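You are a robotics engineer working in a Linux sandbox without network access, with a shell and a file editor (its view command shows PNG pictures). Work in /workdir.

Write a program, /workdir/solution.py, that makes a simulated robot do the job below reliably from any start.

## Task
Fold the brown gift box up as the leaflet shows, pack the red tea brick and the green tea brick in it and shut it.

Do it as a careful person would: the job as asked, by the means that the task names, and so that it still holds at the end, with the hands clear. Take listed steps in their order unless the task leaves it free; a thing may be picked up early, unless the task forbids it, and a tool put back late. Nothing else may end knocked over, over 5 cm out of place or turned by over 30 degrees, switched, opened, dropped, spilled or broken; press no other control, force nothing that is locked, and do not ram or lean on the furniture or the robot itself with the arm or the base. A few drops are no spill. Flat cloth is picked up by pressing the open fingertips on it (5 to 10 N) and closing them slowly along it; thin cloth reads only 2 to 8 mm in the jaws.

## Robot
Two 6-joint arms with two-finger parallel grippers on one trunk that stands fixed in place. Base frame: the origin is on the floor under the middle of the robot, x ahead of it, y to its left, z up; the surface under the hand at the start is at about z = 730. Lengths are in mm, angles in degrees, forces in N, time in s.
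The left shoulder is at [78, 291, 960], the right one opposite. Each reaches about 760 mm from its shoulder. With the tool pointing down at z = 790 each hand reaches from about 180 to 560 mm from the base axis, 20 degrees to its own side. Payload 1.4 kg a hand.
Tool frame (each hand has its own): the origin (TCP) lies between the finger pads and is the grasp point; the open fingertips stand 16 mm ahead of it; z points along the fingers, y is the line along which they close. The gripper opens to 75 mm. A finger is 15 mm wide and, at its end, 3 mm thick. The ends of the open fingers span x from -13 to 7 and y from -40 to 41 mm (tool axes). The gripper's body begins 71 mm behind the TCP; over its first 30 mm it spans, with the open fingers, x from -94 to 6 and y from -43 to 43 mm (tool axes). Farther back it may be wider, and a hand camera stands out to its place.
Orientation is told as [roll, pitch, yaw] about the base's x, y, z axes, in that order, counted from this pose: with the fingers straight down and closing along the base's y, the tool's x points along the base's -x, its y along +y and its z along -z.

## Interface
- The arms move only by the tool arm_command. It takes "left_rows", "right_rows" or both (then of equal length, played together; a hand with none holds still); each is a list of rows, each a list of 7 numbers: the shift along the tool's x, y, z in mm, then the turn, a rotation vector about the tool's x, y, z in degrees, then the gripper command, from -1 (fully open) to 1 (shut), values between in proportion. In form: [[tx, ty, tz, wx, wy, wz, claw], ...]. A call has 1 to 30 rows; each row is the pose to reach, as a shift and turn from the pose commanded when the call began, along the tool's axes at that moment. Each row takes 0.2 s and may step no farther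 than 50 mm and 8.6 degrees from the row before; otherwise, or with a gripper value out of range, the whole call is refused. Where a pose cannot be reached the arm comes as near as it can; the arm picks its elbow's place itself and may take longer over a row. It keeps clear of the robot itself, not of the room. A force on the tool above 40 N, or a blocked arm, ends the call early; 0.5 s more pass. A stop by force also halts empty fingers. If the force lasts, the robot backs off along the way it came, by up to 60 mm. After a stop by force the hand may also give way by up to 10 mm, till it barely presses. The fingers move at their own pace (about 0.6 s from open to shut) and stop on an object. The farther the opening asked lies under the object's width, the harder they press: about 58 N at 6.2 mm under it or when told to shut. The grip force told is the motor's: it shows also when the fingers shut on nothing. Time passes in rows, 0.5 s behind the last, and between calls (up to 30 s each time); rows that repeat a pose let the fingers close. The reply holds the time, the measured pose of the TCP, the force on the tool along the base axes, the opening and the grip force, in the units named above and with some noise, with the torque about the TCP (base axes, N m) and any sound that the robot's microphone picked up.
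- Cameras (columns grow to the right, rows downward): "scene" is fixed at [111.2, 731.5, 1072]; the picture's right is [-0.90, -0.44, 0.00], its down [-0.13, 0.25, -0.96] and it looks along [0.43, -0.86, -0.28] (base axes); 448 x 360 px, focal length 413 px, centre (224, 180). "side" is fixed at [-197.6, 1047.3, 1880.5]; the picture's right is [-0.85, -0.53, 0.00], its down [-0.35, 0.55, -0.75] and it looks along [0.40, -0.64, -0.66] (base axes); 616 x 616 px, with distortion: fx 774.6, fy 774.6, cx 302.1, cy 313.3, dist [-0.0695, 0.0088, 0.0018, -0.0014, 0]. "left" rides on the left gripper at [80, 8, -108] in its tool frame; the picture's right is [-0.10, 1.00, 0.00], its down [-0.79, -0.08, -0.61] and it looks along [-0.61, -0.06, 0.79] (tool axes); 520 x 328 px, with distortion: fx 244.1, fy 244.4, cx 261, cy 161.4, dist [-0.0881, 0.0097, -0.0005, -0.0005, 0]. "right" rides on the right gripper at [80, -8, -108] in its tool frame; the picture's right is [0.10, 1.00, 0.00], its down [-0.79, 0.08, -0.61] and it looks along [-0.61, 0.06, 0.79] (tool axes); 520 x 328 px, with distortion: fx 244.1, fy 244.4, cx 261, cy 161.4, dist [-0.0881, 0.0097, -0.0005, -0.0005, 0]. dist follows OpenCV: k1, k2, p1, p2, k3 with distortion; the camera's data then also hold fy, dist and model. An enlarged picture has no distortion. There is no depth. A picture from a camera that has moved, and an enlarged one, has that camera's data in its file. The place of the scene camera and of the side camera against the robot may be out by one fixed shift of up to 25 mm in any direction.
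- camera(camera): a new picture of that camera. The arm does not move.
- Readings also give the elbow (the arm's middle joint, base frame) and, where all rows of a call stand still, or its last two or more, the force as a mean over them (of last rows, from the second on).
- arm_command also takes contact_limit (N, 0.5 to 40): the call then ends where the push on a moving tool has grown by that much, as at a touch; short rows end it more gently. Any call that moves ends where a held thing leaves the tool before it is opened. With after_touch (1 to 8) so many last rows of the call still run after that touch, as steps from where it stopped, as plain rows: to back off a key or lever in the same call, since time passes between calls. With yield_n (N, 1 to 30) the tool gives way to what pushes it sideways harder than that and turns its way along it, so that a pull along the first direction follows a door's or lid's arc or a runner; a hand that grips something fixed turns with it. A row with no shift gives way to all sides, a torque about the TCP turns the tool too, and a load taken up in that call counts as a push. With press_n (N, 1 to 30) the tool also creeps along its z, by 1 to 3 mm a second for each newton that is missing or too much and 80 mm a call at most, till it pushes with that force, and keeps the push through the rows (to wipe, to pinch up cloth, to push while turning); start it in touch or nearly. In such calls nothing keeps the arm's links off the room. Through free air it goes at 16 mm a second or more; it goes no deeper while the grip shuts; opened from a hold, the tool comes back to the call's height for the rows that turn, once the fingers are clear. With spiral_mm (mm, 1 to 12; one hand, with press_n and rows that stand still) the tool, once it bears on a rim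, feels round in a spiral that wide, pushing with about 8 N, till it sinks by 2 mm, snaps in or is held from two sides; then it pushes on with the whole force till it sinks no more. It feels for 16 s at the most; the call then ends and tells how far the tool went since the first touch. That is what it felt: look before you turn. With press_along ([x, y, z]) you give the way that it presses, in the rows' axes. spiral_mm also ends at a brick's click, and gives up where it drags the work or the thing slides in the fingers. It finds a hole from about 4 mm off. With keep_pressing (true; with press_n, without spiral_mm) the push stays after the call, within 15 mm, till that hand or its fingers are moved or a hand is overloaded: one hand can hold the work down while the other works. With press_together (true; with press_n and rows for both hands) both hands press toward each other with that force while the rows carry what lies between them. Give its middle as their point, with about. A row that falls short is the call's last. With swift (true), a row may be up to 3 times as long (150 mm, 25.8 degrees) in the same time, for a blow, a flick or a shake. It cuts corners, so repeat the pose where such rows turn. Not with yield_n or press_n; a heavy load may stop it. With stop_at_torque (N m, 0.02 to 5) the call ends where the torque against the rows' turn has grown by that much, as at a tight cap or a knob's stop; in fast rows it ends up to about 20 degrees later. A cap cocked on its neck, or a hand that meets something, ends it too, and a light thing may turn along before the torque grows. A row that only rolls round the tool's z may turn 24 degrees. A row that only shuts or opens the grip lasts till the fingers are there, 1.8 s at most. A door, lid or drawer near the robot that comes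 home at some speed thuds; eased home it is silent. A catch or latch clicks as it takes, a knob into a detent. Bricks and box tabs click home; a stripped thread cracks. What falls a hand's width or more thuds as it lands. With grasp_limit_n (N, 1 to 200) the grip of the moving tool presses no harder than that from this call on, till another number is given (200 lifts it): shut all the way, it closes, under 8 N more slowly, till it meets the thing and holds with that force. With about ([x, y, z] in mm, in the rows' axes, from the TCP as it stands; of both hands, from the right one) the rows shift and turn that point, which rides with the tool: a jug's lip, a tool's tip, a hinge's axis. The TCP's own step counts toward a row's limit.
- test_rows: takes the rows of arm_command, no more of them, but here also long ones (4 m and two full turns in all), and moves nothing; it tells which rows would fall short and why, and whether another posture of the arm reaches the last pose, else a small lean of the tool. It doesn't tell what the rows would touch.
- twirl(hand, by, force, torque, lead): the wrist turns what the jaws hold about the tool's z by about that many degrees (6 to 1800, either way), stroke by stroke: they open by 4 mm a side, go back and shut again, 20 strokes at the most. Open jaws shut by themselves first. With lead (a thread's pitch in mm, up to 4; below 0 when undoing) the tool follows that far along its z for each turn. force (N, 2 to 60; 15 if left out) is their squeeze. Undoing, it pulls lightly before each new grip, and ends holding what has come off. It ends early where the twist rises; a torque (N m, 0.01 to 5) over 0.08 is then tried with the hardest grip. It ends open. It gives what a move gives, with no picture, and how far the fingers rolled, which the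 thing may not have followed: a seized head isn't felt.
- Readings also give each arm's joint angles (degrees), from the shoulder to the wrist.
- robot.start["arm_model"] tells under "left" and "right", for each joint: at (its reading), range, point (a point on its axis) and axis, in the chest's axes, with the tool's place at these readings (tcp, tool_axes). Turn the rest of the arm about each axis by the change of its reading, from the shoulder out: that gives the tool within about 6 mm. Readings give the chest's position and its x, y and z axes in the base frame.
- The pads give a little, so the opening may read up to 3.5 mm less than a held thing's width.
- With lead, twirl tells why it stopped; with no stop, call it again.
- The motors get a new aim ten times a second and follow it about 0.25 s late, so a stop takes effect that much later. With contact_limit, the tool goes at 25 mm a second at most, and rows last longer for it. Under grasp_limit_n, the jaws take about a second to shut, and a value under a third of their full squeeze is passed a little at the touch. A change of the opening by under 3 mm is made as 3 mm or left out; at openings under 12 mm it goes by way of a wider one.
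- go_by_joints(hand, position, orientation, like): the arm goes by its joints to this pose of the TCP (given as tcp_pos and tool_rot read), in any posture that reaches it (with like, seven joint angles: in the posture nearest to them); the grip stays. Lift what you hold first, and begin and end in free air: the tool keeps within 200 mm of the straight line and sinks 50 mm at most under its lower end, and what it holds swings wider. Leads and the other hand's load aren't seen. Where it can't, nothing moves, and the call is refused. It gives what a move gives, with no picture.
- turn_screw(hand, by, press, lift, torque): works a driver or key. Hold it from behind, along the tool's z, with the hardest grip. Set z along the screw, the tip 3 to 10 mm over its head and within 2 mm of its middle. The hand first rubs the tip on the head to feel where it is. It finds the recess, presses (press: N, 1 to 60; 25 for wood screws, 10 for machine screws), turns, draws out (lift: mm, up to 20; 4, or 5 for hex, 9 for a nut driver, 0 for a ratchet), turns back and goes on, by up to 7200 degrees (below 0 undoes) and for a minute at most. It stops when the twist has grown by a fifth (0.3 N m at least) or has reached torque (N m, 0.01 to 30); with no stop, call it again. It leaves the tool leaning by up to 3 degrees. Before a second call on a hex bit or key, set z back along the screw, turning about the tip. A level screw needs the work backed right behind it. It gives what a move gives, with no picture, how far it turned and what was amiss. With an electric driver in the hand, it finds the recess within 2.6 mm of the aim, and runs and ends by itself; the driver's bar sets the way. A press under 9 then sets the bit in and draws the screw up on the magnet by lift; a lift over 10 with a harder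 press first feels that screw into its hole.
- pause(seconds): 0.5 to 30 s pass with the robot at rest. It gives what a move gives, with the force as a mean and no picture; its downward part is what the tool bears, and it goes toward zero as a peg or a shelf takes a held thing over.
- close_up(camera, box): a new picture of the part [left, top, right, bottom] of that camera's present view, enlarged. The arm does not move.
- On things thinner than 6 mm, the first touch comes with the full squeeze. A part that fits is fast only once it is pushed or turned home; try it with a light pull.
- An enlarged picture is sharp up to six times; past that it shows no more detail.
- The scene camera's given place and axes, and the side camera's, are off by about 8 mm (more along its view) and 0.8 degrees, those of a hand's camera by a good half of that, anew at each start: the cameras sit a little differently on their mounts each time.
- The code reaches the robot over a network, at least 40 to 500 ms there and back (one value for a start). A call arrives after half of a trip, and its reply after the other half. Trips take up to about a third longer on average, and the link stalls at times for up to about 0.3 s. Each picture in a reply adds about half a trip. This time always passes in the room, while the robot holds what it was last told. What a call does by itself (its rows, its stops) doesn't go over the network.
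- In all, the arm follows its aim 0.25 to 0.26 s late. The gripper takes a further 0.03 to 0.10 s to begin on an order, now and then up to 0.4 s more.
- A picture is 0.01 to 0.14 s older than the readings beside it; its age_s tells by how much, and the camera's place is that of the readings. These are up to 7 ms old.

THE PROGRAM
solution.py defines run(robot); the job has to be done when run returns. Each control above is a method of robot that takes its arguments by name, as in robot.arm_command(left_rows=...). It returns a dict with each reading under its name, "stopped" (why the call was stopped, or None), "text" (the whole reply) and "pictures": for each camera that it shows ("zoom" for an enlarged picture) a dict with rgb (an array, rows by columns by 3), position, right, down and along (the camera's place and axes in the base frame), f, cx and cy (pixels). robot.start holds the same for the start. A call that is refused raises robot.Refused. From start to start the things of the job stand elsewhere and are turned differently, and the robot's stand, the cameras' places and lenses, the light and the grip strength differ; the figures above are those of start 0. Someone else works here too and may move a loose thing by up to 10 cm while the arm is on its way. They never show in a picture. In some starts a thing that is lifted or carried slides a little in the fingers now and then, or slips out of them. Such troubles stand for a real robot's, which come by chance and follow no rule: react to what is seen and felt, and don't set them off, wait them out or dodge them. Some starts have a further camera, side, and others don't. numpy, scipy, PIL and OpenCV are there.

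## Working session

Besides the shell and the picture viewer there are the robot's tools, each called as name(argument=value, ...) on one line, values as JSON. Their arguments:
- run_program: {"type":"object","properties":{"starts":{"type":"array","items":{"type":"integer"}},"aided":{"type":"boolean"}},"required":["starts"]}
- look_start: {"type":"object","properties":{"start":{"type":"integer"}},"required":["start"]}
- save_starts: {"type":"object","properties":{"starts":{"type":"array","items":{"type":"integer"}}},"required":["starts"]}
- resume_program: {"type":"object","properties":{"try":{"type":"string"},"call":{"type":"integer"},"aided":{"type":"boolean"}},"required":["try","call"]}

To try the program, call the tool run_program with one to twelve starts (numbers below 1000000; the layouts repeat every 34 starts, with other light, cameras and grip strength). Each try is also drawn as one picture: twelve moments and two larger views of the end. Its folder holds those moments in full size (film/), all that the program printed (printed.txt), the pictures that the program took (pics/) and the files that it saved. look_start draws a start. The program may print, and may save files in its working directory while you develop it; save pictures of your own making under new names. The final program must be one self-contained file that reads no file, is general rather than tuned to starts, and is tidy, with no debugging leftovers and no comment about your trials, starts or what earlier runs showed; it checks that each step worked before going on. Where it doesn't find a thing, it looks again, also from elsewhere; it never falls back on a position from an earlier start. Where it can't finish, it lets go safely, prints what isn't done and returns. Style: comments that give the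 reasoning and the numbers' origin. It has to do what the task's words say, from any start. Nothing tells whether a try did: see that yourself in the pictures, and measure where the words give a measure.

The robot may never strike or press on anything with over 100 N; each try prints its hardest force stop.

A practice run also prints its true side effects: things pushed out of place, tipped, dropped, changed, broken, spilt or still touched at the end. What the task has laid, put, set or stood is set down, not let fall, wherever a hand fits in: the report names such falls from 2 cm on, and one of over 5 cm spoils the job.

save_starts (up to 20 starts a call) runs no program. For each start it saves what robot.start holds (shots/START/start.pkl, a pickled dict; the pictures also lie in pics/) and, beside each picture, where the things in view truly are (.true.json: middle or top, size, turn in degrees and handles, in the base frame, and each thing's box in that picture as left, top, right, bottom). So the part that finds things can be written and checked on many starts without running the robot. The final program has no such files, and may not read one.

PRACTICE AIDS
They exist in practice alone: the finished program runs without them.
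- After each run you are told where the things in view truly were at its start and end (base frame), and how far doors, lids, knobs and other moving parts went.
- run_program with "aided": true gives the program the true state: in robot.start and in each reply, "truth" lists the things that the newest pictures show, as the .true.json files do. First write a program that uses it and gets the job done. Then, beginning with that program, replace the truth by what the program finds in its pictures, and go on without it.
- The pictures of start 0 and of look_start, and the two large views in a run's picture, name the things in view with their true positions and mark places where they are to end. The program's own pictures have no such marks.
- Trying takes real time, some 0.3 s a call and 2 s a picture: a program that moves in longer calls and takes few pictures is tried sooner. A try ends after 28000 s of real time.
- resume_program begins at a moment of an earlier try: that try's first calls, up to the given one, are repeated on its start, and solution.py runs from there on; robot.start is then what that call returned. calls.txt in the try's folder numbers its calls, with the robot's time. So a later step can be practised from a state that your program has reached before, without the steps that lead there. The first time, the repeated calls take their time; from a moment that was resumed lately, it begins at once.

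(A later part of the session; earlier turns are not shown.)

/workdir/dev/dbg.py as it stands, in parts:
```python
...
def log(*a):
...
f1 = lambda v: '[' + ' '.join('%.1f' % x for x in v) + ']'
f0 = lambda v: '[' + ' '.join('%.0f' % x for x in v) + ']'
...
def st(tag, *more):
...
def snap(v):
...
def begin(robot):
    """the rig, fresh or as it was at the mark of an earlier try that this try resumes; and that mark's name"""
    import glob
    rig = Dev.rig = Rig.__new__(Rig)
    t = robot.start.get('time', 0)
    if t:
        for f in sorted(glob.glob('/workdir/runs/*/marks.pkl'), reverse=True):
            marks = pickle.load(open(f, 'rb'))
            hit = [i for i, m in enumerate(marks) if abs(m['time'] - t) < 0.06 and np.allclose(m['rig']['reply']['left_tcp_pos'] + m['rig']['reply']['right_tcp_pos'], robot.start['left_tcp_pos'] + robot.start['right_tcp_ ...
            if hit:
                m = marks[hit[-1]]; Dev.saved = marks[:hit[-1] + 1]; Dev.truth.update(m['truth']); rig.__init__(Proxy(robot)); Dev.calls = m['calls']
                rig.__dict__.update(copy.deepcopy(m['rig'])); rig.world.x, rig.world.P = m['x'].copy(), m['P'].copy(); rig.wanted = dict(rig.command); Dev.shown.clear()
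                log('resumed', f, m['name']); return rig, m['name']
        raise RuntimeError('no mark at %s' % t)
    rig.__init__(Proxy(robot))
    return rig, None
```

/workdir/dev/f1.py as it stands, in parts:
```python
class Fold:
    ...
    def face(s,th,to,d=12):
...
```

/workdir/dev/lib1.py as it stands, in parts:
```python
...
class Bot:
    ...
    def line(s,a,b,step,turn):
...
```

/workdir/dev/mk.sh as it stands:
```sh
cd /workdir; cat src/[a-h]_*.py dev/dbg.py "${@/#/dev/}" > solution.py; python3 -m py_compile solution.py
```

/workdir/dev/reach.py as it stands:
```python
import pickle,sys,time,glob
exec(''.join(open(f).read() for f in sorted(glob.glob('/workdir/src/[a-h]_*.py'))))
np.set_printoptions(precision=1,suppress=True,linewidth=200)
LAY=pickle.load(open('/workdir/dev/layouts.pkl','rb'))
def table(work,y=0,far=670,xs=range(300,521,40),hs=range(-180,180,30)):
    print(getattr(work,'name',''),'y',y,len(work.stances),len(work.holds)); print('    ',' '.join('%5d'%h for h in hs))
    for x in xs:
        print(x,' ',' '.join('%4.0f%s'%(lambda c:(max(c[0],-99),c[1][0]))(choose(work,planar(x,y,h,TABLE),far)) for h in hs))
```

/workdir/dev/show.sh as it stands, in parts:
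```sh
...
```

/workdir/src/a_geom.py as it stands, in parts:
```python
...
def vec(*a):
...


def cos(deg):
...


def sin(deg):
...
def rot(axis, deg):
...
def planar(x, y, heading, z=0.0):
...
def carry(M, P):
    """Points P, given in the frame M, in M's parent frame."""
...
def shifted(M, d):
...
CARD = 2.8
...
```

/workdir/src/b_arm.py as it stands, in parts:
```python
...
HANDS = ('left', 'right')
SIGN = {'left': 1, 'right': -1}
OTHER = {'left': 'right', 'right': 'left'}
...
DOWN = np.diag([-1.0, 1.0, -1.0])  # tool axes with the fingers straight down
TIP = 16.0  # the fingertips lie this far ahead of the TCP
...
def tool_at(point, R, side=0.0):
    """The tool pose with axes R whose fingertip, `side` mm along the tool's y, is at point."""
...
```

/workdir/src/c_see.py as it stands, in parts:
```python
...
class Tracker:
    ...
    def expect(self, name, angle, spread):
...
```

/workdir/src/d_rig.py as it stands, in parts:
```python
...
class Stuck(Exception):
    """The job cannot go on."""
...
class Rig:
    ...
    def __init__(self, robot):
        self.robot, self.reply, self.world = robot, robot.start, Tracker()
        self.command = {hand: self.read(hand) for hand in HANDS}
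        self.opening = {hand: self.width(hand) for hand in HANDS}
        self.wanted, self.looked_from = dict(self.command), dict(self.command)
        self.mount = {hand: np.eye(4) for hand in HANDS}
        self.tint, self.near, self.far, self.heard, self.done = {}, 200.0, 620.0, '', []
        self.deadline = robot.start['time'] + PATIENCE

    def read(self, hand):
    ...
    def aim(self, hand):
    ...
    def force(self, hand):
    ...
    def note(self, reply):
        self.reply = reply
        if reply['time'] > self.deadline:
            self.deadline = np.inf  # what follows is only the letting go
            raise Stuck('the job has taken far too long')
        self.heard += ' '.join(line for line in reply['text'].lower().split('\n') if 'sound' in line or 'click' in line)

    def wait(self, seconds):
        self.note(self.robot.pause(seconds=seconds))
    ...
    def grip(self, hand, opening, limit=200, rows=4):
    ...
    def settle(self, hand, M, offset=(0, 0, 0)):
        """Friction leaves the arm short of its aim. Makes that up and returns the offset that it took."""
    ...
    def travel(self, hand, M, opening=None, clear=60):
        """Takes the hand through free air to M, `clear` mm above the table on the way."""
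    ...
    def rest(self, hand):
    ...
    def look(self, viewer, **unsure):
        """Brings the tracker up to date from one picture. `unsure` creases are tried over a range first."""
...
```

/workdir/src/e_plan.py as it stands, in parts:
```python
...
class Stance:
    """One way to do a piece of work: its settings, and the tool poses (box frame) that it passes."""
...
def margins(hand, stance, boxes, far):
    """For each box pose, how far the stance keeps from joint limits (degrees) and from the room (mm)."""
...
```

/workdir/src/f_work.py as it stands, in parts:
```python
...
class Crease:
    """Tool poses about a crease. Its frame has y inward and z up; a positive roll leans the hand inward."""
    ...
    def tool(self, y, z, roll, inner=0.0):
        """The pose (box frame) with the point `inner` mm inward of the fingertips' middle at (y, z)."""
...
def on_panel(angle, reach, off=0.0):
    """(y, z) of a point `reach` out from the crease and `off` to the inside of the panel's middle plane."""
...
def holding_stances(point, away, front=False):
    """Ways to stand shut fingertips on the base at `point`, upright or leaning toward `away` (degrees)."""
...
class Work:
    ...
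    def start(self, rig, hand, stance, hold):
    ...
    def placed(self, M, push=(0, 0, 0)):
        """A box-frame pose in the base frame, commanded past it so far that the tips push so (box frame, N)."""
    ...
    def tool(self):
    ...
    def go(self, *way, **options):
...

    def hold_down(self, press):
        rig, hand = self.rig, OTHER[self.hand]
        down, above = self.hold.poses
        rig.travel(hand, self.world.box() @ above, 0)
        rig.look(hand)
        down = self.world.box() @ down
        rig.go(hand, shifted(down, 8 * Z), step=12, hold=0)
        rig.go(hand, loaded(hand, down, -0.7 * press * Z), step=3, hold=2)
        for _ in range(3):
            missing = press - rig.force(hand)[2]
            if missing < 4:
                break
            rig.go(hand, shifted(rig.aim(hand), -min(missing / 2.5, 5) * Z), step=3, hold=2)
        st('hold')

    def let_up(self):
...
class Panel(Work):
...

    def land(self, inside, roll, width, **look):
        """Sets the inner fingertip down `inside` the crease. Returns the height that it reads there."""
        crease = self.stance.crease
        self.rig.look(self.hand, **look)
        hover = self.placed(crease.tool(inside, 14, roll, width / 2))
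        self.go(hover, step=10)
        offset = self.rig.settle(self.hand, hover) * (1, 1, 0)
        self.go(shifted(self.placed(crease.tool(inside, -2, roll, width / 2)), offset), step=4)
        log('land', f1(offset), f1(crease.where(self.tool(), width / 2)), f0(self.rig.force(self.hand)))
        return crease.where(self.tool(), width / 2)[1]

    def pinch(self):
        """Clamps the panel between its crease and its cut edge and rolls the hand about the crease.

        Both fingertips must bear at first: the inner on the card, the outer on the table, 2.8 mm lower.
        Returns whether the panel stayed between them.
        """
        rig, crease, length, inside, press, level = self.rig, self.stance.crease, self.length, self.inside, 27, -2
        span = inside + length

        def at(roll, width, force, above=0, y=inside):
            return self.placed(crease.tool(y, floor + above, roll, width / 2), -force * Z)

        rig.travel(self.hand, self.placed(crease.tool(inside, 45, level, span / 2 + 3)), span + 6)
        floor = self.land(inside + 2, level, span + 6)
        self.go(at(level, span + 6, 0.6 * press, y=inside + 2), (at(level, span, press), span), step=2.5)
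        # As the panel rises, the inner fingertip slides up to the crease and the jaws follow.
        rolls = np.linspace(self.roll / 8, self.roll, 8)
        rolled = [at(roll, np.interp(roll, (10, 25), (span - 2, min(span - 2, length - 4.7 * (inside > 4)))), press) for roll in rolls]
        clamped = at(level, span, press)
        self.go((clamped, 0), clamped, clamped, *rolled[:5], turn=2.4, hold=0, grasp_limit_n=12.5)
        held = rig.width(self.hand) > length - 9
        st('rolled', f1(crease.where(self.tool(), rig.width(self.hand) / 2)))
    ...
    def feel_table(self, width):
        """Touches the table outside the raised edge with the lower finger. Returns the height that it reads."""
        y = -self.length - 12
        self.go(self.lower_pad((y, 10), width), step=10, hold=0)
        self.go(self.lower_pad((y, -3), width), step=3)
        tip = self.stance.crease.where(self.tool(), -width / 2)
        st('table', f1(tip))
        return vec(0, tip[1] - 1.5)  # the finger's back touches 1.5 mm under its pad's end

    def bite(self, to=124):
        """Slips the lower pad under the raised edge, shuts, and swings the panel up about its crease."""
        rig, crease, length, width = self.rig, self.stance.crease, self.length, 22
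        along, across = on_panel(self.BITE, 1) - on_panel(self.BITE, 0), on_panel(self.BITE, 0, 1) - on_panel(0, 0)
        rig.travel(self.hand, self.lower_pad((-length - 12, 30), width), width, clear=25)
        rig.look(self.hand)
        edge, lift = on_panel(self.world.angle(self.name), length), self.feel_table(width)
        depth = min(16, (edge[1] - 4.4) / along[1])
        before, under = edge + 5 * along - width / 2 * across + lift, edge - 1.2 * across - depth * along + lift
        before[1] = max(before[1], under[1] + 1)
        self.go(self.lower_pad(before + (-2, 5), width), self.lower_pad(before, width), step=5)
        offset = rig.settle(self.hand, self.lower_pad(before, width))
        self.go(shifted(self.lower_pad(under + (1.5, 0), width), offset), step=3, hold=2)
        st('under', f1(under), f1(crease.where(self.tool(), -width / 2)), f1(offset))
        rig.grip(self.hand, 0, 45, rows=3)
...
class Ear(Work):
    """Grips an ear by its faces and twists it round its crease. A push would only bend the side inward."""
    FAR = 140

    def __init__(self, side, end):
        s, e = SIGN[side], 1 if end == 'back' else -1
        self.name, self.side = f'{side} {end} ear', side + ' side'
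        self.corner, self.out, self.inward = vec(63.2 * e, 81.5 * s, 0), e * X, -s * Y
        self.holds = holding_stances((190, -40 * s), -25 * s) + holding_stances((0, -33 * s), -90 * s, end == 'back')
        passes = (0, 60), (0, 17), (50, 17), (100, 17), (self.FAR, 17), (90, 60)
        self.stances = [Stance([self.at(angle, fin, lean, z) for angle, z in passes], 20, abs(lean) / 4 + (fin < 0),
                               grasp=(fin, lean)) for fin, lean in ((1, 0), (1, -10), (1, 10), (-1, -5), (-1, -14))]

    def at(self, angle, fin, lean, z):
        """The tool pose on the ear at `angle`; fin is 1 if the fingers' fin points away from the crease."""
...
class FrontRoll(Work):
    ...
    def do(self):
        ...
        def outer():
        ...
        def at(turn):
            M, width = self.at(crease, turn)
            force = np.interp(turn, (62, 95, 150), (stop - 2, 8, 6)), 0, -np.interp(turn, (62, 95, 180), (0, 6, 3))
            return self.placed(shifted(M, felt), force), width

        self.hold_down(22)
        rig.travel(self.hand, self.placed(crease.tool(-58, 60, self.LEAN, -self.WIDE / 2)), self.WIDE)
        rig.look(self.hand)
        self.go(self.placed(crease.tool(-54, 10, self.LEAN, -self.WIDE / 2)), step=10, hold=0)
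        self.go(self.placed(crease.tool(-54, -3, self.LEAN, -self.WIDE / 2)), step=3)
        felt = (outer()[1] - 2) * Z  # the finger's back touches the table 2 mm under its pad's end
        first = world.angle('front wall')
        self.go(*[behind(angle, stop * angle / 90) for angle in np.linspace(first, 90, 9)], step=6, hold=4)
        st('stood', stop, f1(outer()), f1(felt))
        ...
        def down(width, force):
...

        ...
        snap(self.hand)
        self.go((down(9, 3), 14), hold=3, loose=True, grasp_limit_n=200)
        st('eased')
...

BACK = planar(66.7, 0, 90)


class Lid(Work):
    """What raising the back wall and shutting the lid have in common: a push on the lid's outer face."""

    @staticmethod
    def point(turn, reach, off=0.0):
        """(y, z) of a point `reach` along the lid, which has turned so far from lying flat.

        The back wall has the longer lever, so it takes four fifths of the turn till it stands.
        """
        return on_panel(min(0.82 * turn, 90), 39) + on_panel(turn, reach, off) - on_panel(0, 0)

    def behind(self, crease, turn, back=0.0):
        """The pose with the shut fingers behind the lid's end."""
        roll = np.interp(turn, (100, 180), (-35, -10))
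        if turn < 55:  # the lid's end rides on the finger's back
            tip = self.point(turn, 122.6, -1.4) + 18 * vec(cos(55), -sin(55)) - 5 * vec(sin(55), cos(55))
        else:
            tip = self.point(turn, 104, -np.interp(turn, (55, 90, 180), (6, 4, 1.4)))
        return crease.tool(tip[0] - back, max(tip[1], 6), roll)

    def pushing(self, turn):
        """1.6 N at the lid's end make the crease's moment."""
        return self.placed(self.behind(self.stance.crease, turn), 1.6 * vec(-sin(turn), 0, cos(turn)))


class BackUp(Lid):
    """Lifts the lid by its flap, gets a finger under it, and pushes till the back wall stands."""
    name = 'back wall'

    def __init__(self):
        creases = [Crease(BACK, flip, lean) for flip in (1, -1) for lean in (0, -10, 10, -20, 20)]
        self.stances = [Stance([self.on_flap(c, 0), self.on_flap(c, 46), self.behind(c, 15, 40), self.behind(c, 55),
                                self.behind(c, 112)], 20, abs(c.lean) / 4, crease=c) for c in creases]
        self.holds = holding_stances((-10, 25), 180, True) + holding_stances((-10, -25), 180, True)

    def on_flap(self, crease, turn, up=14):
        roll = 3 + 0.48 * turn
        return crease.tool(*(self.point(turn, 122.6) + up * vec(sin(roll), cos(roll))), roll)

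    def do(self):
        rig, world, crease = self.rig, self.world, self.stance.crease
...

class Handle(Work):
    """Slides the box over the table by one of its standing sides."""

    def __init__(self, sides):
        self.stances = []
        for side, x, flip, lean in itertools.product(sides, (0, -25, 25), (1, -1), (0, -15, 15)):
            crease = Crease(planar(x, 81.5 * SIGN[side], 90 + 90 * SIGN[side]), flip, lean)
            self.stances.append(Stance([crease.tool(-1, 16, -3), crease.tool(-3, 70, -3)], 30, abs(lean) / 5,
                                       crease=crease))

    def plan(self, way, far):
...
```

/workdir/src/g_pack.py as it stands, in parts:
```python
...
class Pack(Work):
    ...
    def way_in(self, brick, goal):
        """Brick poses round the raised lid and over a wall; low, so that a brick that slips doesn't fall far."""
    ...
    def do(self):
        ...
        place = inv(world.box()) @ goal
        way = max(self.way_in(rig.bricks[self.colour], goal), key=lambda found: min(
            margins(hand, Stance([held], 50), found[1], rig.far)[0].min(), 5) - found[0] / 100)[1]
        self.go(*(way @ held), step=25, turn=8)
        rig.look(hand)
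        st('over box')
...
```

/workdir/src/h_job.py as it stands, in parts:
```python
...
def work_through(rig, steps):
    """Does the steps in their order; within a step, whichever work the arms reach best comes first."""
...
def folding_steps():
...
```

```bash
cd /workdir; python3 - <<'E'
p='src/f_work.py'; s=open(p).read()

# gentle touch
s=s.replace('''    def hold_down(self, press):''','''    def touch(self, tool):
        """Lowers the hand in steps to where the box-frame pose `tool` should touch. Returns how much higher it does."""
        self.go(self.placed(shifted(tool, 8 * Z)), step=10)
        offset, free = self.rig.settle(self.hand, self.placed(shifted(tool, 8 * Z))) * (1, 1, 0), self.rig.force(self.hand)[2]
        for height in (0, -3, -6, -9):
            self.go(shifted(self.placed(tool), offset + height * Z), step=3)
            if self.rig.force(self.hand)[2] > max(free, 0) + 3:
                break
        log('touch', height, f1(offset), f1(self.tool()[:3, 3] - tool[:3, 3]), f0(self.rig.force(self.hand)))
        return self.tool()[2, 3] - tool[2, 3]

    def hold_down(self, press):''')
a=s.index("    def land(self"); b=s.index("    def pinch(self)")
s=s[:a]+'''    def land(self, inside, roll, width):
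        """Sets the inner fingertip down `inside` the crease. Returns the height that it reads there."""
        return CARD + self.touch(self.stance.crease.tool(inside, CARD, roll, width / 2)) - 0.5

'''+s[b:]
s=s.replace("        floor = self.land(inside + 2, level, span + 6)","        rig.look(self.hand)\n        floor = self.land(inside + 2, level, span + 6)")
a=s.index("        y = -self.length - 12\n"); b=s.index("    def bite(self")
s=s[:a]+'''        # The finger's back touches 1.5 mm under its pad's end.
        return vec(0, self.touch(self.stance.crease.tool(-self.length - 12, 1.5, self.BITE - 90, -width / 2)))

'''+s[b:]
s=s.replace('''        self.go(self.placed(crease.tool(-54, 10, self.LEAN, -self.WIDE / 2)), step=10, hold=0)
        self.go(self.placed(crease.tool(-54, -3, self.LEAN, -self.WIDE / 2)), step=3)
        felt = (outer()[1] - 2) * Z  # the finger's back touches the table 2 mm under its pad's end
''','''        felt = self.touch(crease.tool(-54, 2, self.LEAN, -self.WIDE / 2)) * Z
''')

# tabs: press home
a=s.index("        self.go((down(9, 3), 14), hold=3"); b=s.index("BACK = planar")
s=s[:a]+'''        self.go((self.placed(crease.tool(3, 10, 0)), 40), hold=2, loose=True, grasp_limit_n=200)
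        st('opened')
        self.go(self.placed(crease.tool(3, 60, 0)), step=15, loose=True)
        for name, angle in (('front wall', 90), ('wall top', 80), ('inner wall', 100)):
            world.expect(name, angle, 3)
        rig.look(self.hand)
        for y in (4.5, 7, 2):  # the wall top lies between -1.4 and 8.1
            if rig.clicks >= 2 or world.angle('front wall') < 80:
                break
            top = crease.tool(y, 42, 0)
            self.go((self.placed(shifted(top, 12 * Z)), 0))
            top = shifted(top, self.touch(top) * Z)
            self.go(self.placed(top, -24 * Z), step=2.5, hold=3)
            st('pressed')
            self.go(self.placed(shifted(top, 20 * Z)), step=10)
        self.let_up()
        st('rolled')
        if world.angle('front wall') < 80:
            raise Stuck('the front wall does not lock')


'''+s[b:]

# ears
s=s.replace("    FAR = 140\n\n    def __init__(self, side, end):\n        s, e = SIGN[side], 1 if end == 'back' else -1\n","\n    def __init__(self, side, end):\n        s, e = SIGN[side], 1 if end == 'back' else -1\n        self.FAR = 148 if end == 'back' else 140\n")

# handle
s=s.replace("""        for side, x, flip, lean in itertools.product(sides, (0, -25, 25), (1, -1), (0, -15, 15)):
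            crease = Crease(planar(x, 81.5 * SIGN[side], 90 + 90 * SIGN[side]), flip, lean)
            self.stances.append(Stance([crease.tool(-1, 16, -3), crease.tool(-3, 70, -3)], 30, abs(lean) / 5,
                                       crease=crease))
""","""        for side, x, flip, lean in itertools.product(sides, (0, -20, 20), (1, -1), (0, -15, 15)):
            crease = Crease(planar(x, 81.5 * SIGN[side], 90 + 90 * SIGN[side]), flip, lean)
            grasp = crease.tool(-1, 18, -3)
            fin = carry(grasp, np.linspace((-6, 0, TIP), (-51.5, 0, -33), 20))
            if abs(fin[fin[:, 2] < 46, 0]).max() < 48:  # clear of the ears
                self.stances.append(Stance([grasp, crease.tool(-3, 70, -3)], 30, abs(lean) / 5))
""")

a=s.index("class Lid(Work)"); b=s.index("class Handle")
s=s[:a]+'''class Lid(Work):
    """What raising the back wall and shutting the lid have in common: a push on the lid's outer face."""
    creases = [Crease(BACK, flip, lean) for flip in (1, -1) for lean in (0, -10, 10, -20, 20)]
    wall, turn = 0, 0  # the back wall's angle at rest, and the lid's against the table

    def point(self, turn, reach, off=0.0):
        """(y, z) of a point `reach` along the lid, which has turned so far from lying flat.

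        The back wall has the longer lever, so it stands upright when the lid is 20 degrees past that.
        """
        wall = np.interp(turn, (self.turn, max(110, self.turn + 50)), (self.wall, 90))
        return on_panel(wall, 39) + on_panel(turn, reach, off) - on_panel(0, 0)

    def behind(self, crease, turn, back=0.0):
        """The pose with the shut fingers behind the lid's end."""
        if turn < 65:  # the lid's end rides on the finger's back, which thickens by 0.17 mm for each mm
            end = self.point(turn, 122.6, -1.4)
            under = np.clip((end[1] - 7) / sin(55), 0, 30)
            tip = end + under * vec(cos(55), -sin(55)) - (2.5 + 0.17 * under) * vec(sin(55), cos(55))
        else:
            tip = self.point(turn, np.interp(turn, (120, 170), (92, 106)), -np.interp(turn, (65, 180), (4.5, 1.4)))
        return crease.tool(tip[0] - back, max(tip[1], 4), np.interp(turn, (100, 180), (-35, -10)))

    def pushing(self, turn):
        """2 N near the lid's end make the crease's moment."""
        return self.placed(self.behind(self.stance.crease, turn), 2 * vec(-sin(turn), 0, cos(turn)))

    def get_behind(self):
        self.wall = self.world.angle('back wall')
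        self.turn = self.wall + self.world.angle('lid')
        self.rig.travel(self.hand, self.placed(shifted(self.behind(self.stance.crease, self.turn, 45), 25 * Z)), 0, clear=25)
        self.rig.look(self.hand)
        self.go(self.placed(self.behind(self.stance.crease, self.turn, 25)), step=12)


class BackUp(Lid):
    """Lifts the lid by its flap, gets a finger under it, and pushes till the back wall stands."""
    name = 'back wall'

    def __init__(self):
        self.stances = [Stance([self.on_flap(c, 0), self.on_flap(c, 42), self.behind(c, 12, 45), self.behind(c, 55),
                                self.behind(c, 112)], 20, abs(c.lean) / 4, crease=c) for c in self.creases]
        self.holds = holding_stances((-10, 25), 180, True) + holding_stances((-10, -25), 180, True)

    def on_flap(self, crease, turn, up=14):
        """The hand rolls less than the lid turns; the flap's crease takes 25 degrees back without harm."""
        roll = 10 + 0.48 * turn
        return crease.tool(*(self.point(turn, 122.6) + up * vec(sin(roll), cos(roll))), roll)

    def do(self):
        rig, world, crease = self.rig, self.world, self.stance.crease
        self.hold_down(15)
        rig.travel(self.hand, self.placed(self.on_flap(crease, 0, 55)), 40)
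        rig.look(self.hand)
        self.go(self.placed(self.on_flap(crease, 0)), step=12)
        rig.grip(self.hand, 0, 45)
        st('flap')
        self.go(*[self.placed(self.on_flap(crease, turn), 1.5 * Z) for turn in np.linspace(5, 42, 8)], step=12, hold=10)
        st('lifted')
        self.go(*[self.placed(self.on_flap(crease, turn)) for turn in (32, 22, 14)], hold=0)
        self.go((rig.aim(self.hand), 40), hold=2, grasp_limit_n=200)
        self.go(self.placed(self.on_flap(crease, 14, 60)))
        world.expect('back wall', 12, 6)
        rig.look(self.hand)
        st('let go')
        self.get_behind()
        for low, high in ((self.turn, 40), (45, 70), (75, 114)):
            self.go(*map(self.pushing, np.linspace(low, high, 6)), step=14, hold=2)
            st(f'stands{high}')
        snap(self.hand)
        self.go(*map(self.pushing, np.linspace(112, 55, 8)), self.placed(self.behind(crease, 55, 40)), hold=0)
        world.expect('back wall', 54, 6)
        world.expect('lid', 3, 3)
        rig.look(self.hand)
        self.let_up()
        st('back up')


class Shut(Lid):
    """Pushes the lid shut. The other hand holds the box down by its front wall till the push does so itself."""
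    name = 'lid'

    def __init__(self):
        self.stances = [Stance([self.behind(c, 55, 45), self.behind(c, 95), self.behind(c, 128)], 0, abs(c.lean) / 4,
                               crease=c) for c in self.creases]
        # Leaning outward, the fingertips' ends and fins make a shallow V that meets the narrow wall top.
        self.holds = [Stance([M, shifted(M, vec(-25, 0, 45))], 0) for M in (
            tool_at((-64, y, 44), rot(Y, -lean) @ rot(Z, yaw) @ DOWN)
            for y in (0, -40, 40) for lean in (22, 30) for yaw in (0, 180, -40, 40, 140, 220))]

    def do(self):
        rig, world = self.rig, self.world
        self.hold_down(10)
        self.get_behind()
        self.go(*map(self.pushing, np.linspace(self.turn, 128, 12)), step=14)
        st('leaning')
        self.let_up()
        rig.rest(OTHER[self.hand])
        for turns in ((132, 156), (158, 166), (168, 174), (176, 184)):
            self.go(*map(self.pushing, np.linspace(*turns, 6)), step=8)
            st(f'shut{turns[1]}')
            snap(self.hand)
            snap('scene')
        self.go(shifted(rig.aim(self.hand), -4 * Z), step=2, hold=10)
        st('pressed')
        self.go(shifted(rig.aim(self.hand), 70 * Z), step=8)
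        rig.look(self.hand)
        st('shut')


'''+s[b:]
open(p,'w').write(s)

p='src/d_rig.py'; s=open(p).read()
s=s.replace("""        self.heard += ' '.join(line for line in reply['text'].lower().split('\\n') if 'sound' in line or 'click' in line)
""","""        self.clicks += sum(line.count('click') for line in reply['text'].split('\\n') if line.startswith('heard'))
""").replace("self.heard, self.done = {}, 200.0, 620.0, '', []","self.clicks, self.done = {}, 200.0, 620.0, 0, []")
open(p,'w').write(s)

p='src/g_pack.py'; s=open(p).read()
s=s.replace("""        way = max(self.way_in(rig.bricks[self.colour], goal), key=lambda found: min(
            margins(hand, Stance([held], 50), found[1], rig.far)[0].min(), 5) - found[0] / 100)[1]
""","""        way = max(self.way_in(rig.bricks[self.colour], goal), key=lambda found: min(
            margins(hand, Stance([held], 50), found[1], rig.far)[0].min(), (found[1][:, 0, 3].min() - 210) / 5, 5)
            - found[0] / 200)[1]
""")
open(p,'w').write(s)
E
cat > dev/x4.py <<'E'
def run(robot):
    rig, at = begin(robot)
    rig.deadline = robot.start['time'] + 500
    try:
        if rig.world.angle('right back ear') < 60: rig.done.remove('right back ear')
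        work_through(rig, folding_steps())
    except Stuck as e:
        log('STUCK', e)
E
bash dev/mk.sh x4.py; cat > /tmp/t.py <<'E'
exec(open('/workdir/dev/reach.py').read())
print(len(Handle(HANDS).stances))
for y in (-120,0,120): table(Ear('left','back'),y=y,xs=range(300,541,60))
table(BackUp(),y=0,xs=range(300,541,60))
E
timeout 500 python3 /tmp/t.py
```

```text
24
left back ear y -120 5 84
      -180  -150  -120   -90   -60   -30     0    30    60    90   120   150
300    -99l  -99r  -14r  -16r  -21r  -15r   12l    6l  -14l   -4r  -99r  -99l
360    -99l  -99r  -12r  -12r  -12r  -99r    2l   -9l   -9l   11r   -0r  -99r
420    -99l  -99r  -12r  -12r  -13r  -99r  -99l   -9l   -9l   12r   12r   10r
480    -99r  -99r  -12r  -13r  -99r  -99r  -99r  -99l   -9l   12r   12r    5r
540    -99r  -99r  -18r  -99r  -99r  -99r  -99r  -99r  -99r    4r   12r   -1r
left back ear y 0 5 84
      -180  -150  -120   -90   -60   -30     0    30    60    90   120   150
300    -99r  -99l  -27l   -8r  -18r  -15r    7l   -9l  -16l   -3r  -99r  -99l
360    -99r  -30l   -6l    0r  -12r  -19r    0l   -7l   -9l   11r   -0r  -99r
420     -6l   -8l   -1r  -12r  -99r  -99r   -5l   -9l   -9l   10r   12r   12r
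480    -16l  -99l   -4r  -99r  -99r  -99l  -99l   -9l   -9l    2r   12r   12r
540    -99l  -99r  -99r  -99r  -99r  -99l  -99l  -99l  -99l  -99l    2r    4r
left back ear y 120 5 84
      -180  -150  -120   -90   -60   -30     0    30    60    90   120   150
300    -99r  -99l  -16l  -15r  -18r  -99r  -13l   -5l  -15l  -26l  -99r  -99l
360     -5r  -17l   -5l  -14r  -99r  -99l  -20l   -5l   -9l  -19l  -99r  -99r
420     -8l   -6l    1l   -4l  -99l  -99l  -99l   -5l   -9l  -99l   -3r   12r
480      0l    3l  -99l  -99l  -99l  -99l  -99l   -5l  -19l  -99l  -99r   -3r
540     -4l  -99l  -99l  -99l  -99l  -99l  -99l  -19l  -99l  -99l  -99l  -99r
back wall y 0 10 58
      -180  -150  -120   -90   -60   -30     0    30    60    90   120   150
300    -99l  -99l  -99r    7r    8r  -99r  -99r  -99l    8l    7l  -99l  -99l
360    -99l  -99l   -4r   12r   12r  -99r  -99r  -99l   12l   12l   -4l  -99l
420    -99l  -99l    0r   12r   -0r  -99r  -99l  -99l   -0l   12l    0l  -99l
480    -99l  -99l    4r   12r  -99r  -99r  -99l  -99l  -99l   12l    4l  -99r
540    -99l  -99l  -99r    6r  -99r  -99r  -99l  -99l  -99l    6l  -99l  -99r
```

resume_program(try="033_start0", call=465, aided=true)

```text
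start 0: the program crashed; ended at 1161 s after 0 calls; force stops 1, the hardest at 42 N; side effects: none; picture: runs/034_start0/film.png
truly, at the start (base frame, mm): brown gift box middle [387.0, 59.0, 731.0], turned -91.0 degrees; red tea brick middle [427.0, 240.0, 741.0], turned -72.0 degrees; brown gift box inside top [389.0, 59.0, 733.0], turned -91.0 degrees; green tea brick middle [433.0, -203.0, 741.0], turned 52.0 degrees; brown gift box right front ear middle [298.0, -41.0, 731.0], turned to -0.0 degrees (shut 90.0, open 0.0); brown gift box right side middle [385.0, -43.0, 731.0], turned to 0.0 degrees (shut 90.0, open 0.0); brown gift box front wall middle [301.0, 60.0, 731.0], turned to -0.0 degrees (shut 90.0, open 0.0); brown gift box wall top middle [278.0, 61.0, 731.0], turned to -0.0 degrees (shut 90.0, open 0.0); brown gift box right back ear middle [471.0, -44.0, 731.0], turned to 0.0 degrees (shut 90.0, open 0.0); brown gift box inner wall middle [255.0, 61.0, 731.0], turned to 0.0 degrees (shut 90.0, open 0.0); brown gift box left front ear middle [301.0, 161.0, 731.0], turned to -0.0 degrees (shut 90.0, open 0.0); brown gift box back wall middle [473.0, 57.0, 731.0], turned to -0.0 degrees (shut 90.0, open 0.0); brown gift box left side middle [389.0, 160.0, 731.0], turned to 0.0 degrees (shut 90.0, open 0.0); brown gift box right lid wing middle [555.0, -36.0, 731.0], turned to 0.0 degrees (shut 90.0, open 0.0); brown gift box lid middle [554.0, 55.0, 731.0], turned to 0.0 degrees (shut 90.0, open 0.0); brown gift box left back ear middle [474.0, 158.0, 731.0], turned to 0.0 degrees (shut 90.0, open 0.0)
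truly, at the end (base frame, mm): brown gift box middle [302.0, -33.0, 732.0], turned -150.0 degrees; red tea brick middle [400.0, 428.0, 741.0], turned -70.0 degrees; brown gift box inside top [303.0, -34.0, 733.0], turned -150.0 degrees; green tea brick middle [401.0, -427.0, 741.0], turned 69.0 degrees; brown gift box left side middle [373.0, 8.0, 751.0], turned to 88.4 degrees (shut 90.0, open 0.0); brown gift box left front ear middle [320.0, 51.0, 752.0], turned to 89.5 degrees (shut 90.0, open 0.0); brown gift box left back ear middle [387.0, -61.0, 751.0], turned to 80.4 degrees (shut 90.0, open 0.0); brown gift box wall top middle [270.0, 22.0, 771.0], turned to 81.0 degrees (shut 90.0, open 0.0); brown gift box inner wall middle [272.0, 19.0, 752.0], turned to 97.8 degrees (shut 90.0, open 0.0); brown gift box front wall middle [269.0, 25.0, 751.0], turned to 89.3 degrees (shut 90.0, open 0.0); brown gift box back wall middle [345.0, -108.0, 732.0], turned to -0.0 degrees (shut 90.0, open 0.0); brown gift box right front ear middle [220.0, -6.0, 751.0], turned to 89.5 degrees (shut 90.0, open 0.0); brown gift box right side middle [231.0, -73.0, 751.0], turned to 89.2 degrees (shut 90.0, open 0.0); brown gift box left lid wing middle [451.0, -143.0, 746.0], turned to 98.0 degrees (shut 90.0, open 0.0); brown gift box right back ear middle [282.0, -138.0, 751.0], turned to 34.1 degrees (shut 90.0, open 0.0); brown gift box lid middle [385.0, -178.0, 732.0], turned to -0.0 degrees (shut 90.0, open 0.0)
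truly, parts that move: brown gift box right front ear turns from 90 (shut) to 0 (open) degrees: -0 at the start, -0 to 99.4 on the way, 89.5 at the end; brown gift box right side turns from 90 (shut) to 0 (open) degrees: 0 at the start, 0 to 91.7 on the way, 89.2 at the end; brown gift box front wall turns from 90 (shut) to 0 (open) degrees: -0 at the start, -0 to 91.3 on the way, 89.3 at the end; brown gift box wall top turns from 90 (shut) to 0 (open) degrees: -0 at the start, -0 to 97.7 on the way, 81 at the end; brown gift box right back ear turns from 90 (shut) to 0 (open) degrees: 0 at the start, -11.6 to 138.3 on the way, 34.1 at the end; brown gift box inner wall turns from 90 (shut) to 0 (open) degrees: 0 at the start, 0 to 105 on the way, 97.8 at the end; brown gift box left front ear turns from 90 (shut) to 0 (open) degrees: -0 at the start, -0 to 99.4 on the way, 89.5 at the end; brown gift box back wall turns from 90 (shut) to 0 (open) degrees: -0 at the start, -1.7 to 1.6 on the way, -0 at the end
Traceback (most recent call last):
  File "solution.py", line 1764, in run
    rig, at = begin(robot)
              ~~~~~^^^^^^^
  File "solution.py", line 1760, in begin
    raise RuntimeError('no mark at %s' % t)
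RuntimeError: no mark at 1160.4
```

```bash
cd /workdir; bash dev/show.sh - . 130
```

```text
--- runs/034_start0
  File "solution.py", line 1764, in run
    rig, at = begin(robot)
              ~~~~~^^^^^^^
  File "solution.py", line 1760, in begin
    raise RuntimeError('no mark at %s' % t)
RuntimeError: no mark at 1160.4
```

```bash
cd /workdir; python3 - <<'E'
import pickle
for m in pickle.load(open('runs/033_start0/marks.pkl','rb'))[-7:]: print(m['name'],m['calls'],m['time'],m['rig']['reply']['left_tcp_pos'])
E
sed -n '463,467p' runs/033_start0/calls.txt
python3 - <<'E'
p='/workdir/dev/dbg.py'; s=open(p).read()
s=s.replace("abs(m['time'] - t) < 0.06 and","abs(m['time'] - t) < 1.0 and").replace("atol=1.5)]","atol=3)]")
open(p,'w').write(s)
E
bash dev/mk.sh x4.py
```

```text
moved 413 1035.4 [291.5, 428.4, 891.2]
right lid wing 456 1137.2 [289.4, 428.7, 893.2]
moved 465 1160.0 [374.0, -0.5, 814.9]
back wall 486 1213.9 [271.9, -49.8, 800.0]
red tea brick 498 1243.5 [334.7, -35.4, 826.9]
green tea brick 509 1272.2 [292.2, 426.9, 900.3]
lid 534 1322.3 [296.1, 424.0, 901.2]
463 1158.2 s arm_command
464 1160.0 s arm_command
465 1160.4 s camera
466 1165.1 s arm_command
467 1169.8 s arm_command
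```

resume_program(try="033_start0", call=465, aided=true)

```text
start 0: the program ran to its end; ended at 1412 s after 110 calls; force stops 0; side effects: gift box lid is still touched; picture: runs/035_start0/film.png
truly, at the start (base frame, mm): brown gift box middle [387.0, 59.0, 731.0], turned -91.0 degrees; red tea brick middle [427.0, 240.0, 741.0], turned -72.0 degrees; brown gift box inside top [389.0, 59.0, 733.0], turned -91.0 degrees; green tea brick middle [433.0, -203.0, 741.0], turned 52.0 degrees; brown gift box right front ear middle [298.0, -41.0, 731.0], turned to -0.0 degrees (shut 90.0, open 0.0); brown gift box right side middle [385.0, -43.0, 731.0], turned to 0.0 degrees (shut 90.0, open 0.0); brown gift box front wall middle [301.0, 60.0, 731.0], turned to -0.0 degrees (shut 90.0, open 0.0); brown gift box wall top middle [278.0, 61.0, 731.0], turned to -0.0 degrees (shut 90.0, open 0.0); brown gift box right back ear middle [471.0, -44.0, 731.0], turned to 0.0 degrees (shut 90.0, open 0.0); brown gift box inner wall middle [255.0, 61.0, 731.0], turned to 0.0 degrees (shut 90.0, open 0.0); brown gift box left front ear middle [301.0, 161.0, 731.0], turned to -0.0 degrees (shut 90.0, open 0.0); brown gift box back wall middle [473.0, 57.0, 731.0], turned to -0.0 degrees (shut 90.0, open 0.0); brown gift box left side middle [389.0, 160.0, 731.0], turned to 0.0 degrees (shut 90.0, open 0.0); brown gift box right lid wing middle [555.0, -36.0, 731.0], turned to 0.0 degrees (shut 90.0, open 0.0); brown gift box lid middle [554.0, 55.0, 731.0], turned to 0.0 degrees (shut 90.0, open 0.0); brown gift box left back ear middle [474.0, 158.0, 731.0], turned to 0.0 degrees (shut 90.0, open 0.0)
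truly, at the end (base frame, mm): brown gift box middle [481.0, 208.0, 731.0], turned 151.0 degrees; red tea brick middle [472.0, 188.0, 744.0], turned -29.0 degrees; brown gift box inside top [481.0, 206.0, 733.0], turned 151.0 degrees; green tea brick middle [386.0, 44.0, 741.0], turned 170.0 degrees; brown gift box lid middle [461.0, 172.0, 824.0], turned to 36.3 degrees (shut 90.0, open 0.0); brown gift box lid flap middle [482.0, 209.0, 867.0], turned to 101.2 degrees (shut 90.0, open 0.0); brown gift box left lid wing middle [533.0, 147.0, 819.0], turned to 97.8 degrees (shut 90.0, open 0.0); brown gift box right lid wing middle [402.0, 221.0, 819.0], turned to 95.0 degrees (shut 90.0, open 0.0); brown gift box back wall middle [448.0, 148.0, 751.0], turned to 83.3 degrees (shut 90.0, open 0.0); brown gift box left back ear middle [502.0, 123.0, 751.0], turned to 88.8 degrees (shut 90.0, open 0.0); brown gift box right back ear middle [398.0, 182.0, 751.0], turned to 88.8 degrees (shut 90.0, open 0.0); brown gift box wall top middle [512.0, 263.0, 771.0], turned to 81.1 degrees (shut 90.0, open 0.0); brown gift box left side middle [553.0, 168.0, 751.0], turned to 88.3 degrees (shut 90.0, open 0.0); brown gift box right side middle [410.0, 248.0, 751.0], turned to 88.3 degrees (shut 90.0, open 0.0); brown gift box inner wall middle [511.0, 260.0, 752.0], turned to 97.7 degrees (shut 90.0, open 0.0); brown gift box front wall middle [514.0, 266.0, 751.0], turned to 89.3 degrees (shut 90.0, open 0.0)
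truly, parts that move: brown gift box right front ear turns from 90 (shut) to 0 (open) degrees: -0 at the start, -0 to 89.8 on the way, 89.8 at the end; brown gift box right side turns from 90 (shut) to 0 (open) degrees: 0 at the start, 0 to 91.6 on the way, 88.3 at the end; brown gift box front wall turns from 90 (shut) to 0 (open) degrees: -0 at the start, -0 to 89.5 on the way, 89.3 at the end; brown gift box wall top turns from 90 (shut) to 0 (open) degrees: -0 at the start, -0 to 81.1 on the way, 81.1 at the end; brown gift box right back ear turns from 90 (shut) to 0 (open) degrees: 0 at the start, 0 to 147.3 on the way, 88.8 at the end; brown gift box inner wall turns from 90 (shut) to 0 (open) degrees: 0 at the start, 0 to 97.8 on the way, 97.7 at the end; brown gift box left front ear turns from 90 (shut) to 0 (open) degrees: -0 at the start, -0 to 89.8 on the way, 89.5 at the end; brown gift box back wall turns from 90 (shut) to 0 (open) degrees: -0 at the start, -1.5 to 90.7 on the way, 83.3 at the end
```

```bash
cd /workdir; bash dev/show.sh - . 130
```

```text
--- runs/035_start0
resumed /workdir/runs/033_start0/marks.pkl moved
move left 21 [384 0] -90
moved c473 l:F[0 -1 0] w30.1 g0 B[387 9]-90
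WORK right back ear left 11
hold c479 r:F[2 3 23] B[387 9]-90
ear start c483 l:F[0 -1 0] w1.9 g58 r:F[3 4 23] B[388 10]-90 RS=90 RBE=18 BW=-1 LID=1
ear far c484 l:F[0 1 3] w1.9 g58 r:F[3 4 23] B[387 10]-90 RS=92 RBE=147 BW=0 LID=0 [-2.4 -1.9 0.0]
ear done c490 l:F[1 2 0] w24.0 g0 r:F[-1 0 -1] B[387 10]-90 RS=91 RBE=81 BW=-1 LID=1
WORK back wall right 12
hold c496 l:F[-3 -1 12] B[387 10]-90 BW=0
flap c500 l:F[-3 0 12] r:F[1 -1 0] w2.1 g58 B[387 9]-90 LF=100
lifted c501 l:F[-2 0 11] r:F[2 -2 -1] w2.1 g58 B[388 9]-89 RS=89 RBE=82 BW=30 LID=14 LF=77
let go c505 l:F[-1 0 10] r:F[0 1 0] w40.0 g0 B[387 7]-90 BW=11 LID=0 LF=95
stands40 c509 l:F[-2 0 11] r:F[2 0 -1] w0.0 g43 B[388 8]-89 BW=29 LID=11
stands70 c510 l:F[-2 0 11] r:F[1 0 -1] w0.0 g43 B[388 8]-89 RBE=86 BW=57 LID=12
stands114 c511 l:F[-2 0 11] r:F[2 -1 1] w0.0 g44 B[388 8]-89 RBE=90 BW=91 LID=23
back up c515 l:F[1 2 -1] r:F[-1 0 0] w0.0 g43 B[388 9]-90 RBE=87 BW=43 LID=8
WORK green tea brick right 15
  CHEAT box [389 1 -89]
over box c524 r:F[2 0 -1] w47.7 g34 B[532 164]-136 BW=52 LID=9 LBE=85
  # 525 ['right hand out of reach, approached as far as the arm can: row 8 (row 8: joint 4 at its end (1 is at the shoulder); short by 6.0 m
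  # 526 ['right hand out of reach, approached as far as the arm can: row 2 (row 2: joint 4 at its end (1 is at the shoulder); short by 5.0 m
set down c526 r:F[-1 0 -1] w47.7 g34 B[600 199]-145 BW=51
  # 528 ['right hand out of reach, approached as far as the arm can: row 1 (row 1: joint 4 at its end (1 is at the shoulder); short by 22.0 
packed c528 r:F[1 1 1] w57.8 g0 B[603 200]-144 BW=50
WORK red tea brick left 5
  CHEAT box [534 164 -136]
over box c535 l:F[0 -2 -1] w48.3 g34 B[616 176]-124 BW=40 LBE=83
  # 536 ["left hand out of reach, approached as far as the arm can: row 6 (row 6: the arm can't take that pose from this posture; short by 7
  # 537 ["left hand out of reach, approached as far as the arm can: row 2 (row 2: the arm can't take that pose from this posture; short by 3
set down c537 l:F[0 0 0] w48.3 g35 B[619 188]-121 tilt2 BW=38 LF=101
  # 539 ["left hand out of reach, approached as far as the arm can: row 1 (row 1: the arm can't take that pose from this posture; short by 1
packed c539 l:F[0 0 1] w58.3 g0 B[617 188]-121 BW=32 LID=7 LBE=82
move left 21 [444 160] -120
  CHEAT box [616 173 -123]
moved c547 l:F[0 0 -1] w30.1 g0 B[458 169]-119
WORK lid right 15
hold c554 l:F[-2 -2 8] B[459 169]-119
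leaning c558 l:F[-3 -1 6] r:F[5 1 1] w0.0 g41 B[459 168]-119 RBE=90 BW=91 LID=36 LBE=90
  # 561 ["right hand out of reach, approached as far as the arm can: row 7 (row 7: the arm can't take that pose from this posture; short by 
shut156 c561 r:F[2 0 2] B[465 180]-119 LID=48
  # 564 ["right hand out of reach, approached as far as the arm can: row 1 (row 1: the arm can't take that pose from this posture; short by 
shut166 c564 r:F[2 0 2] B[468 184]-119 LID=47
  # 567 ["right hand out of reach, approached as far as the arm can: row 1 (row 1: the arm can't take that pose from this posture; short by 
shut174 c567 r:F[1 0 2] B[470 187]-119 LID=44
  # 570 ["right hand out of reach, approached as far as the arm can: row 1 (row 1: the arm can't take that pose from this posture; short by 
shut184 c570 r:F[-1 0 1] B[469 187]-119 LID=47
pressed c573 r:F[-2 1 1] B[470 187]-119 LID=49
  # 574 ["right hand out of reach, approached as far as the arm can: row 3 (row 3: the arm can't take that pose from this posture; short by 
  CHEAT box [456 163 -118]
shut c575 r:F[2 0 0] B[481 208]-119 RBE=89 BW=83 LID=36 LBE=89
```

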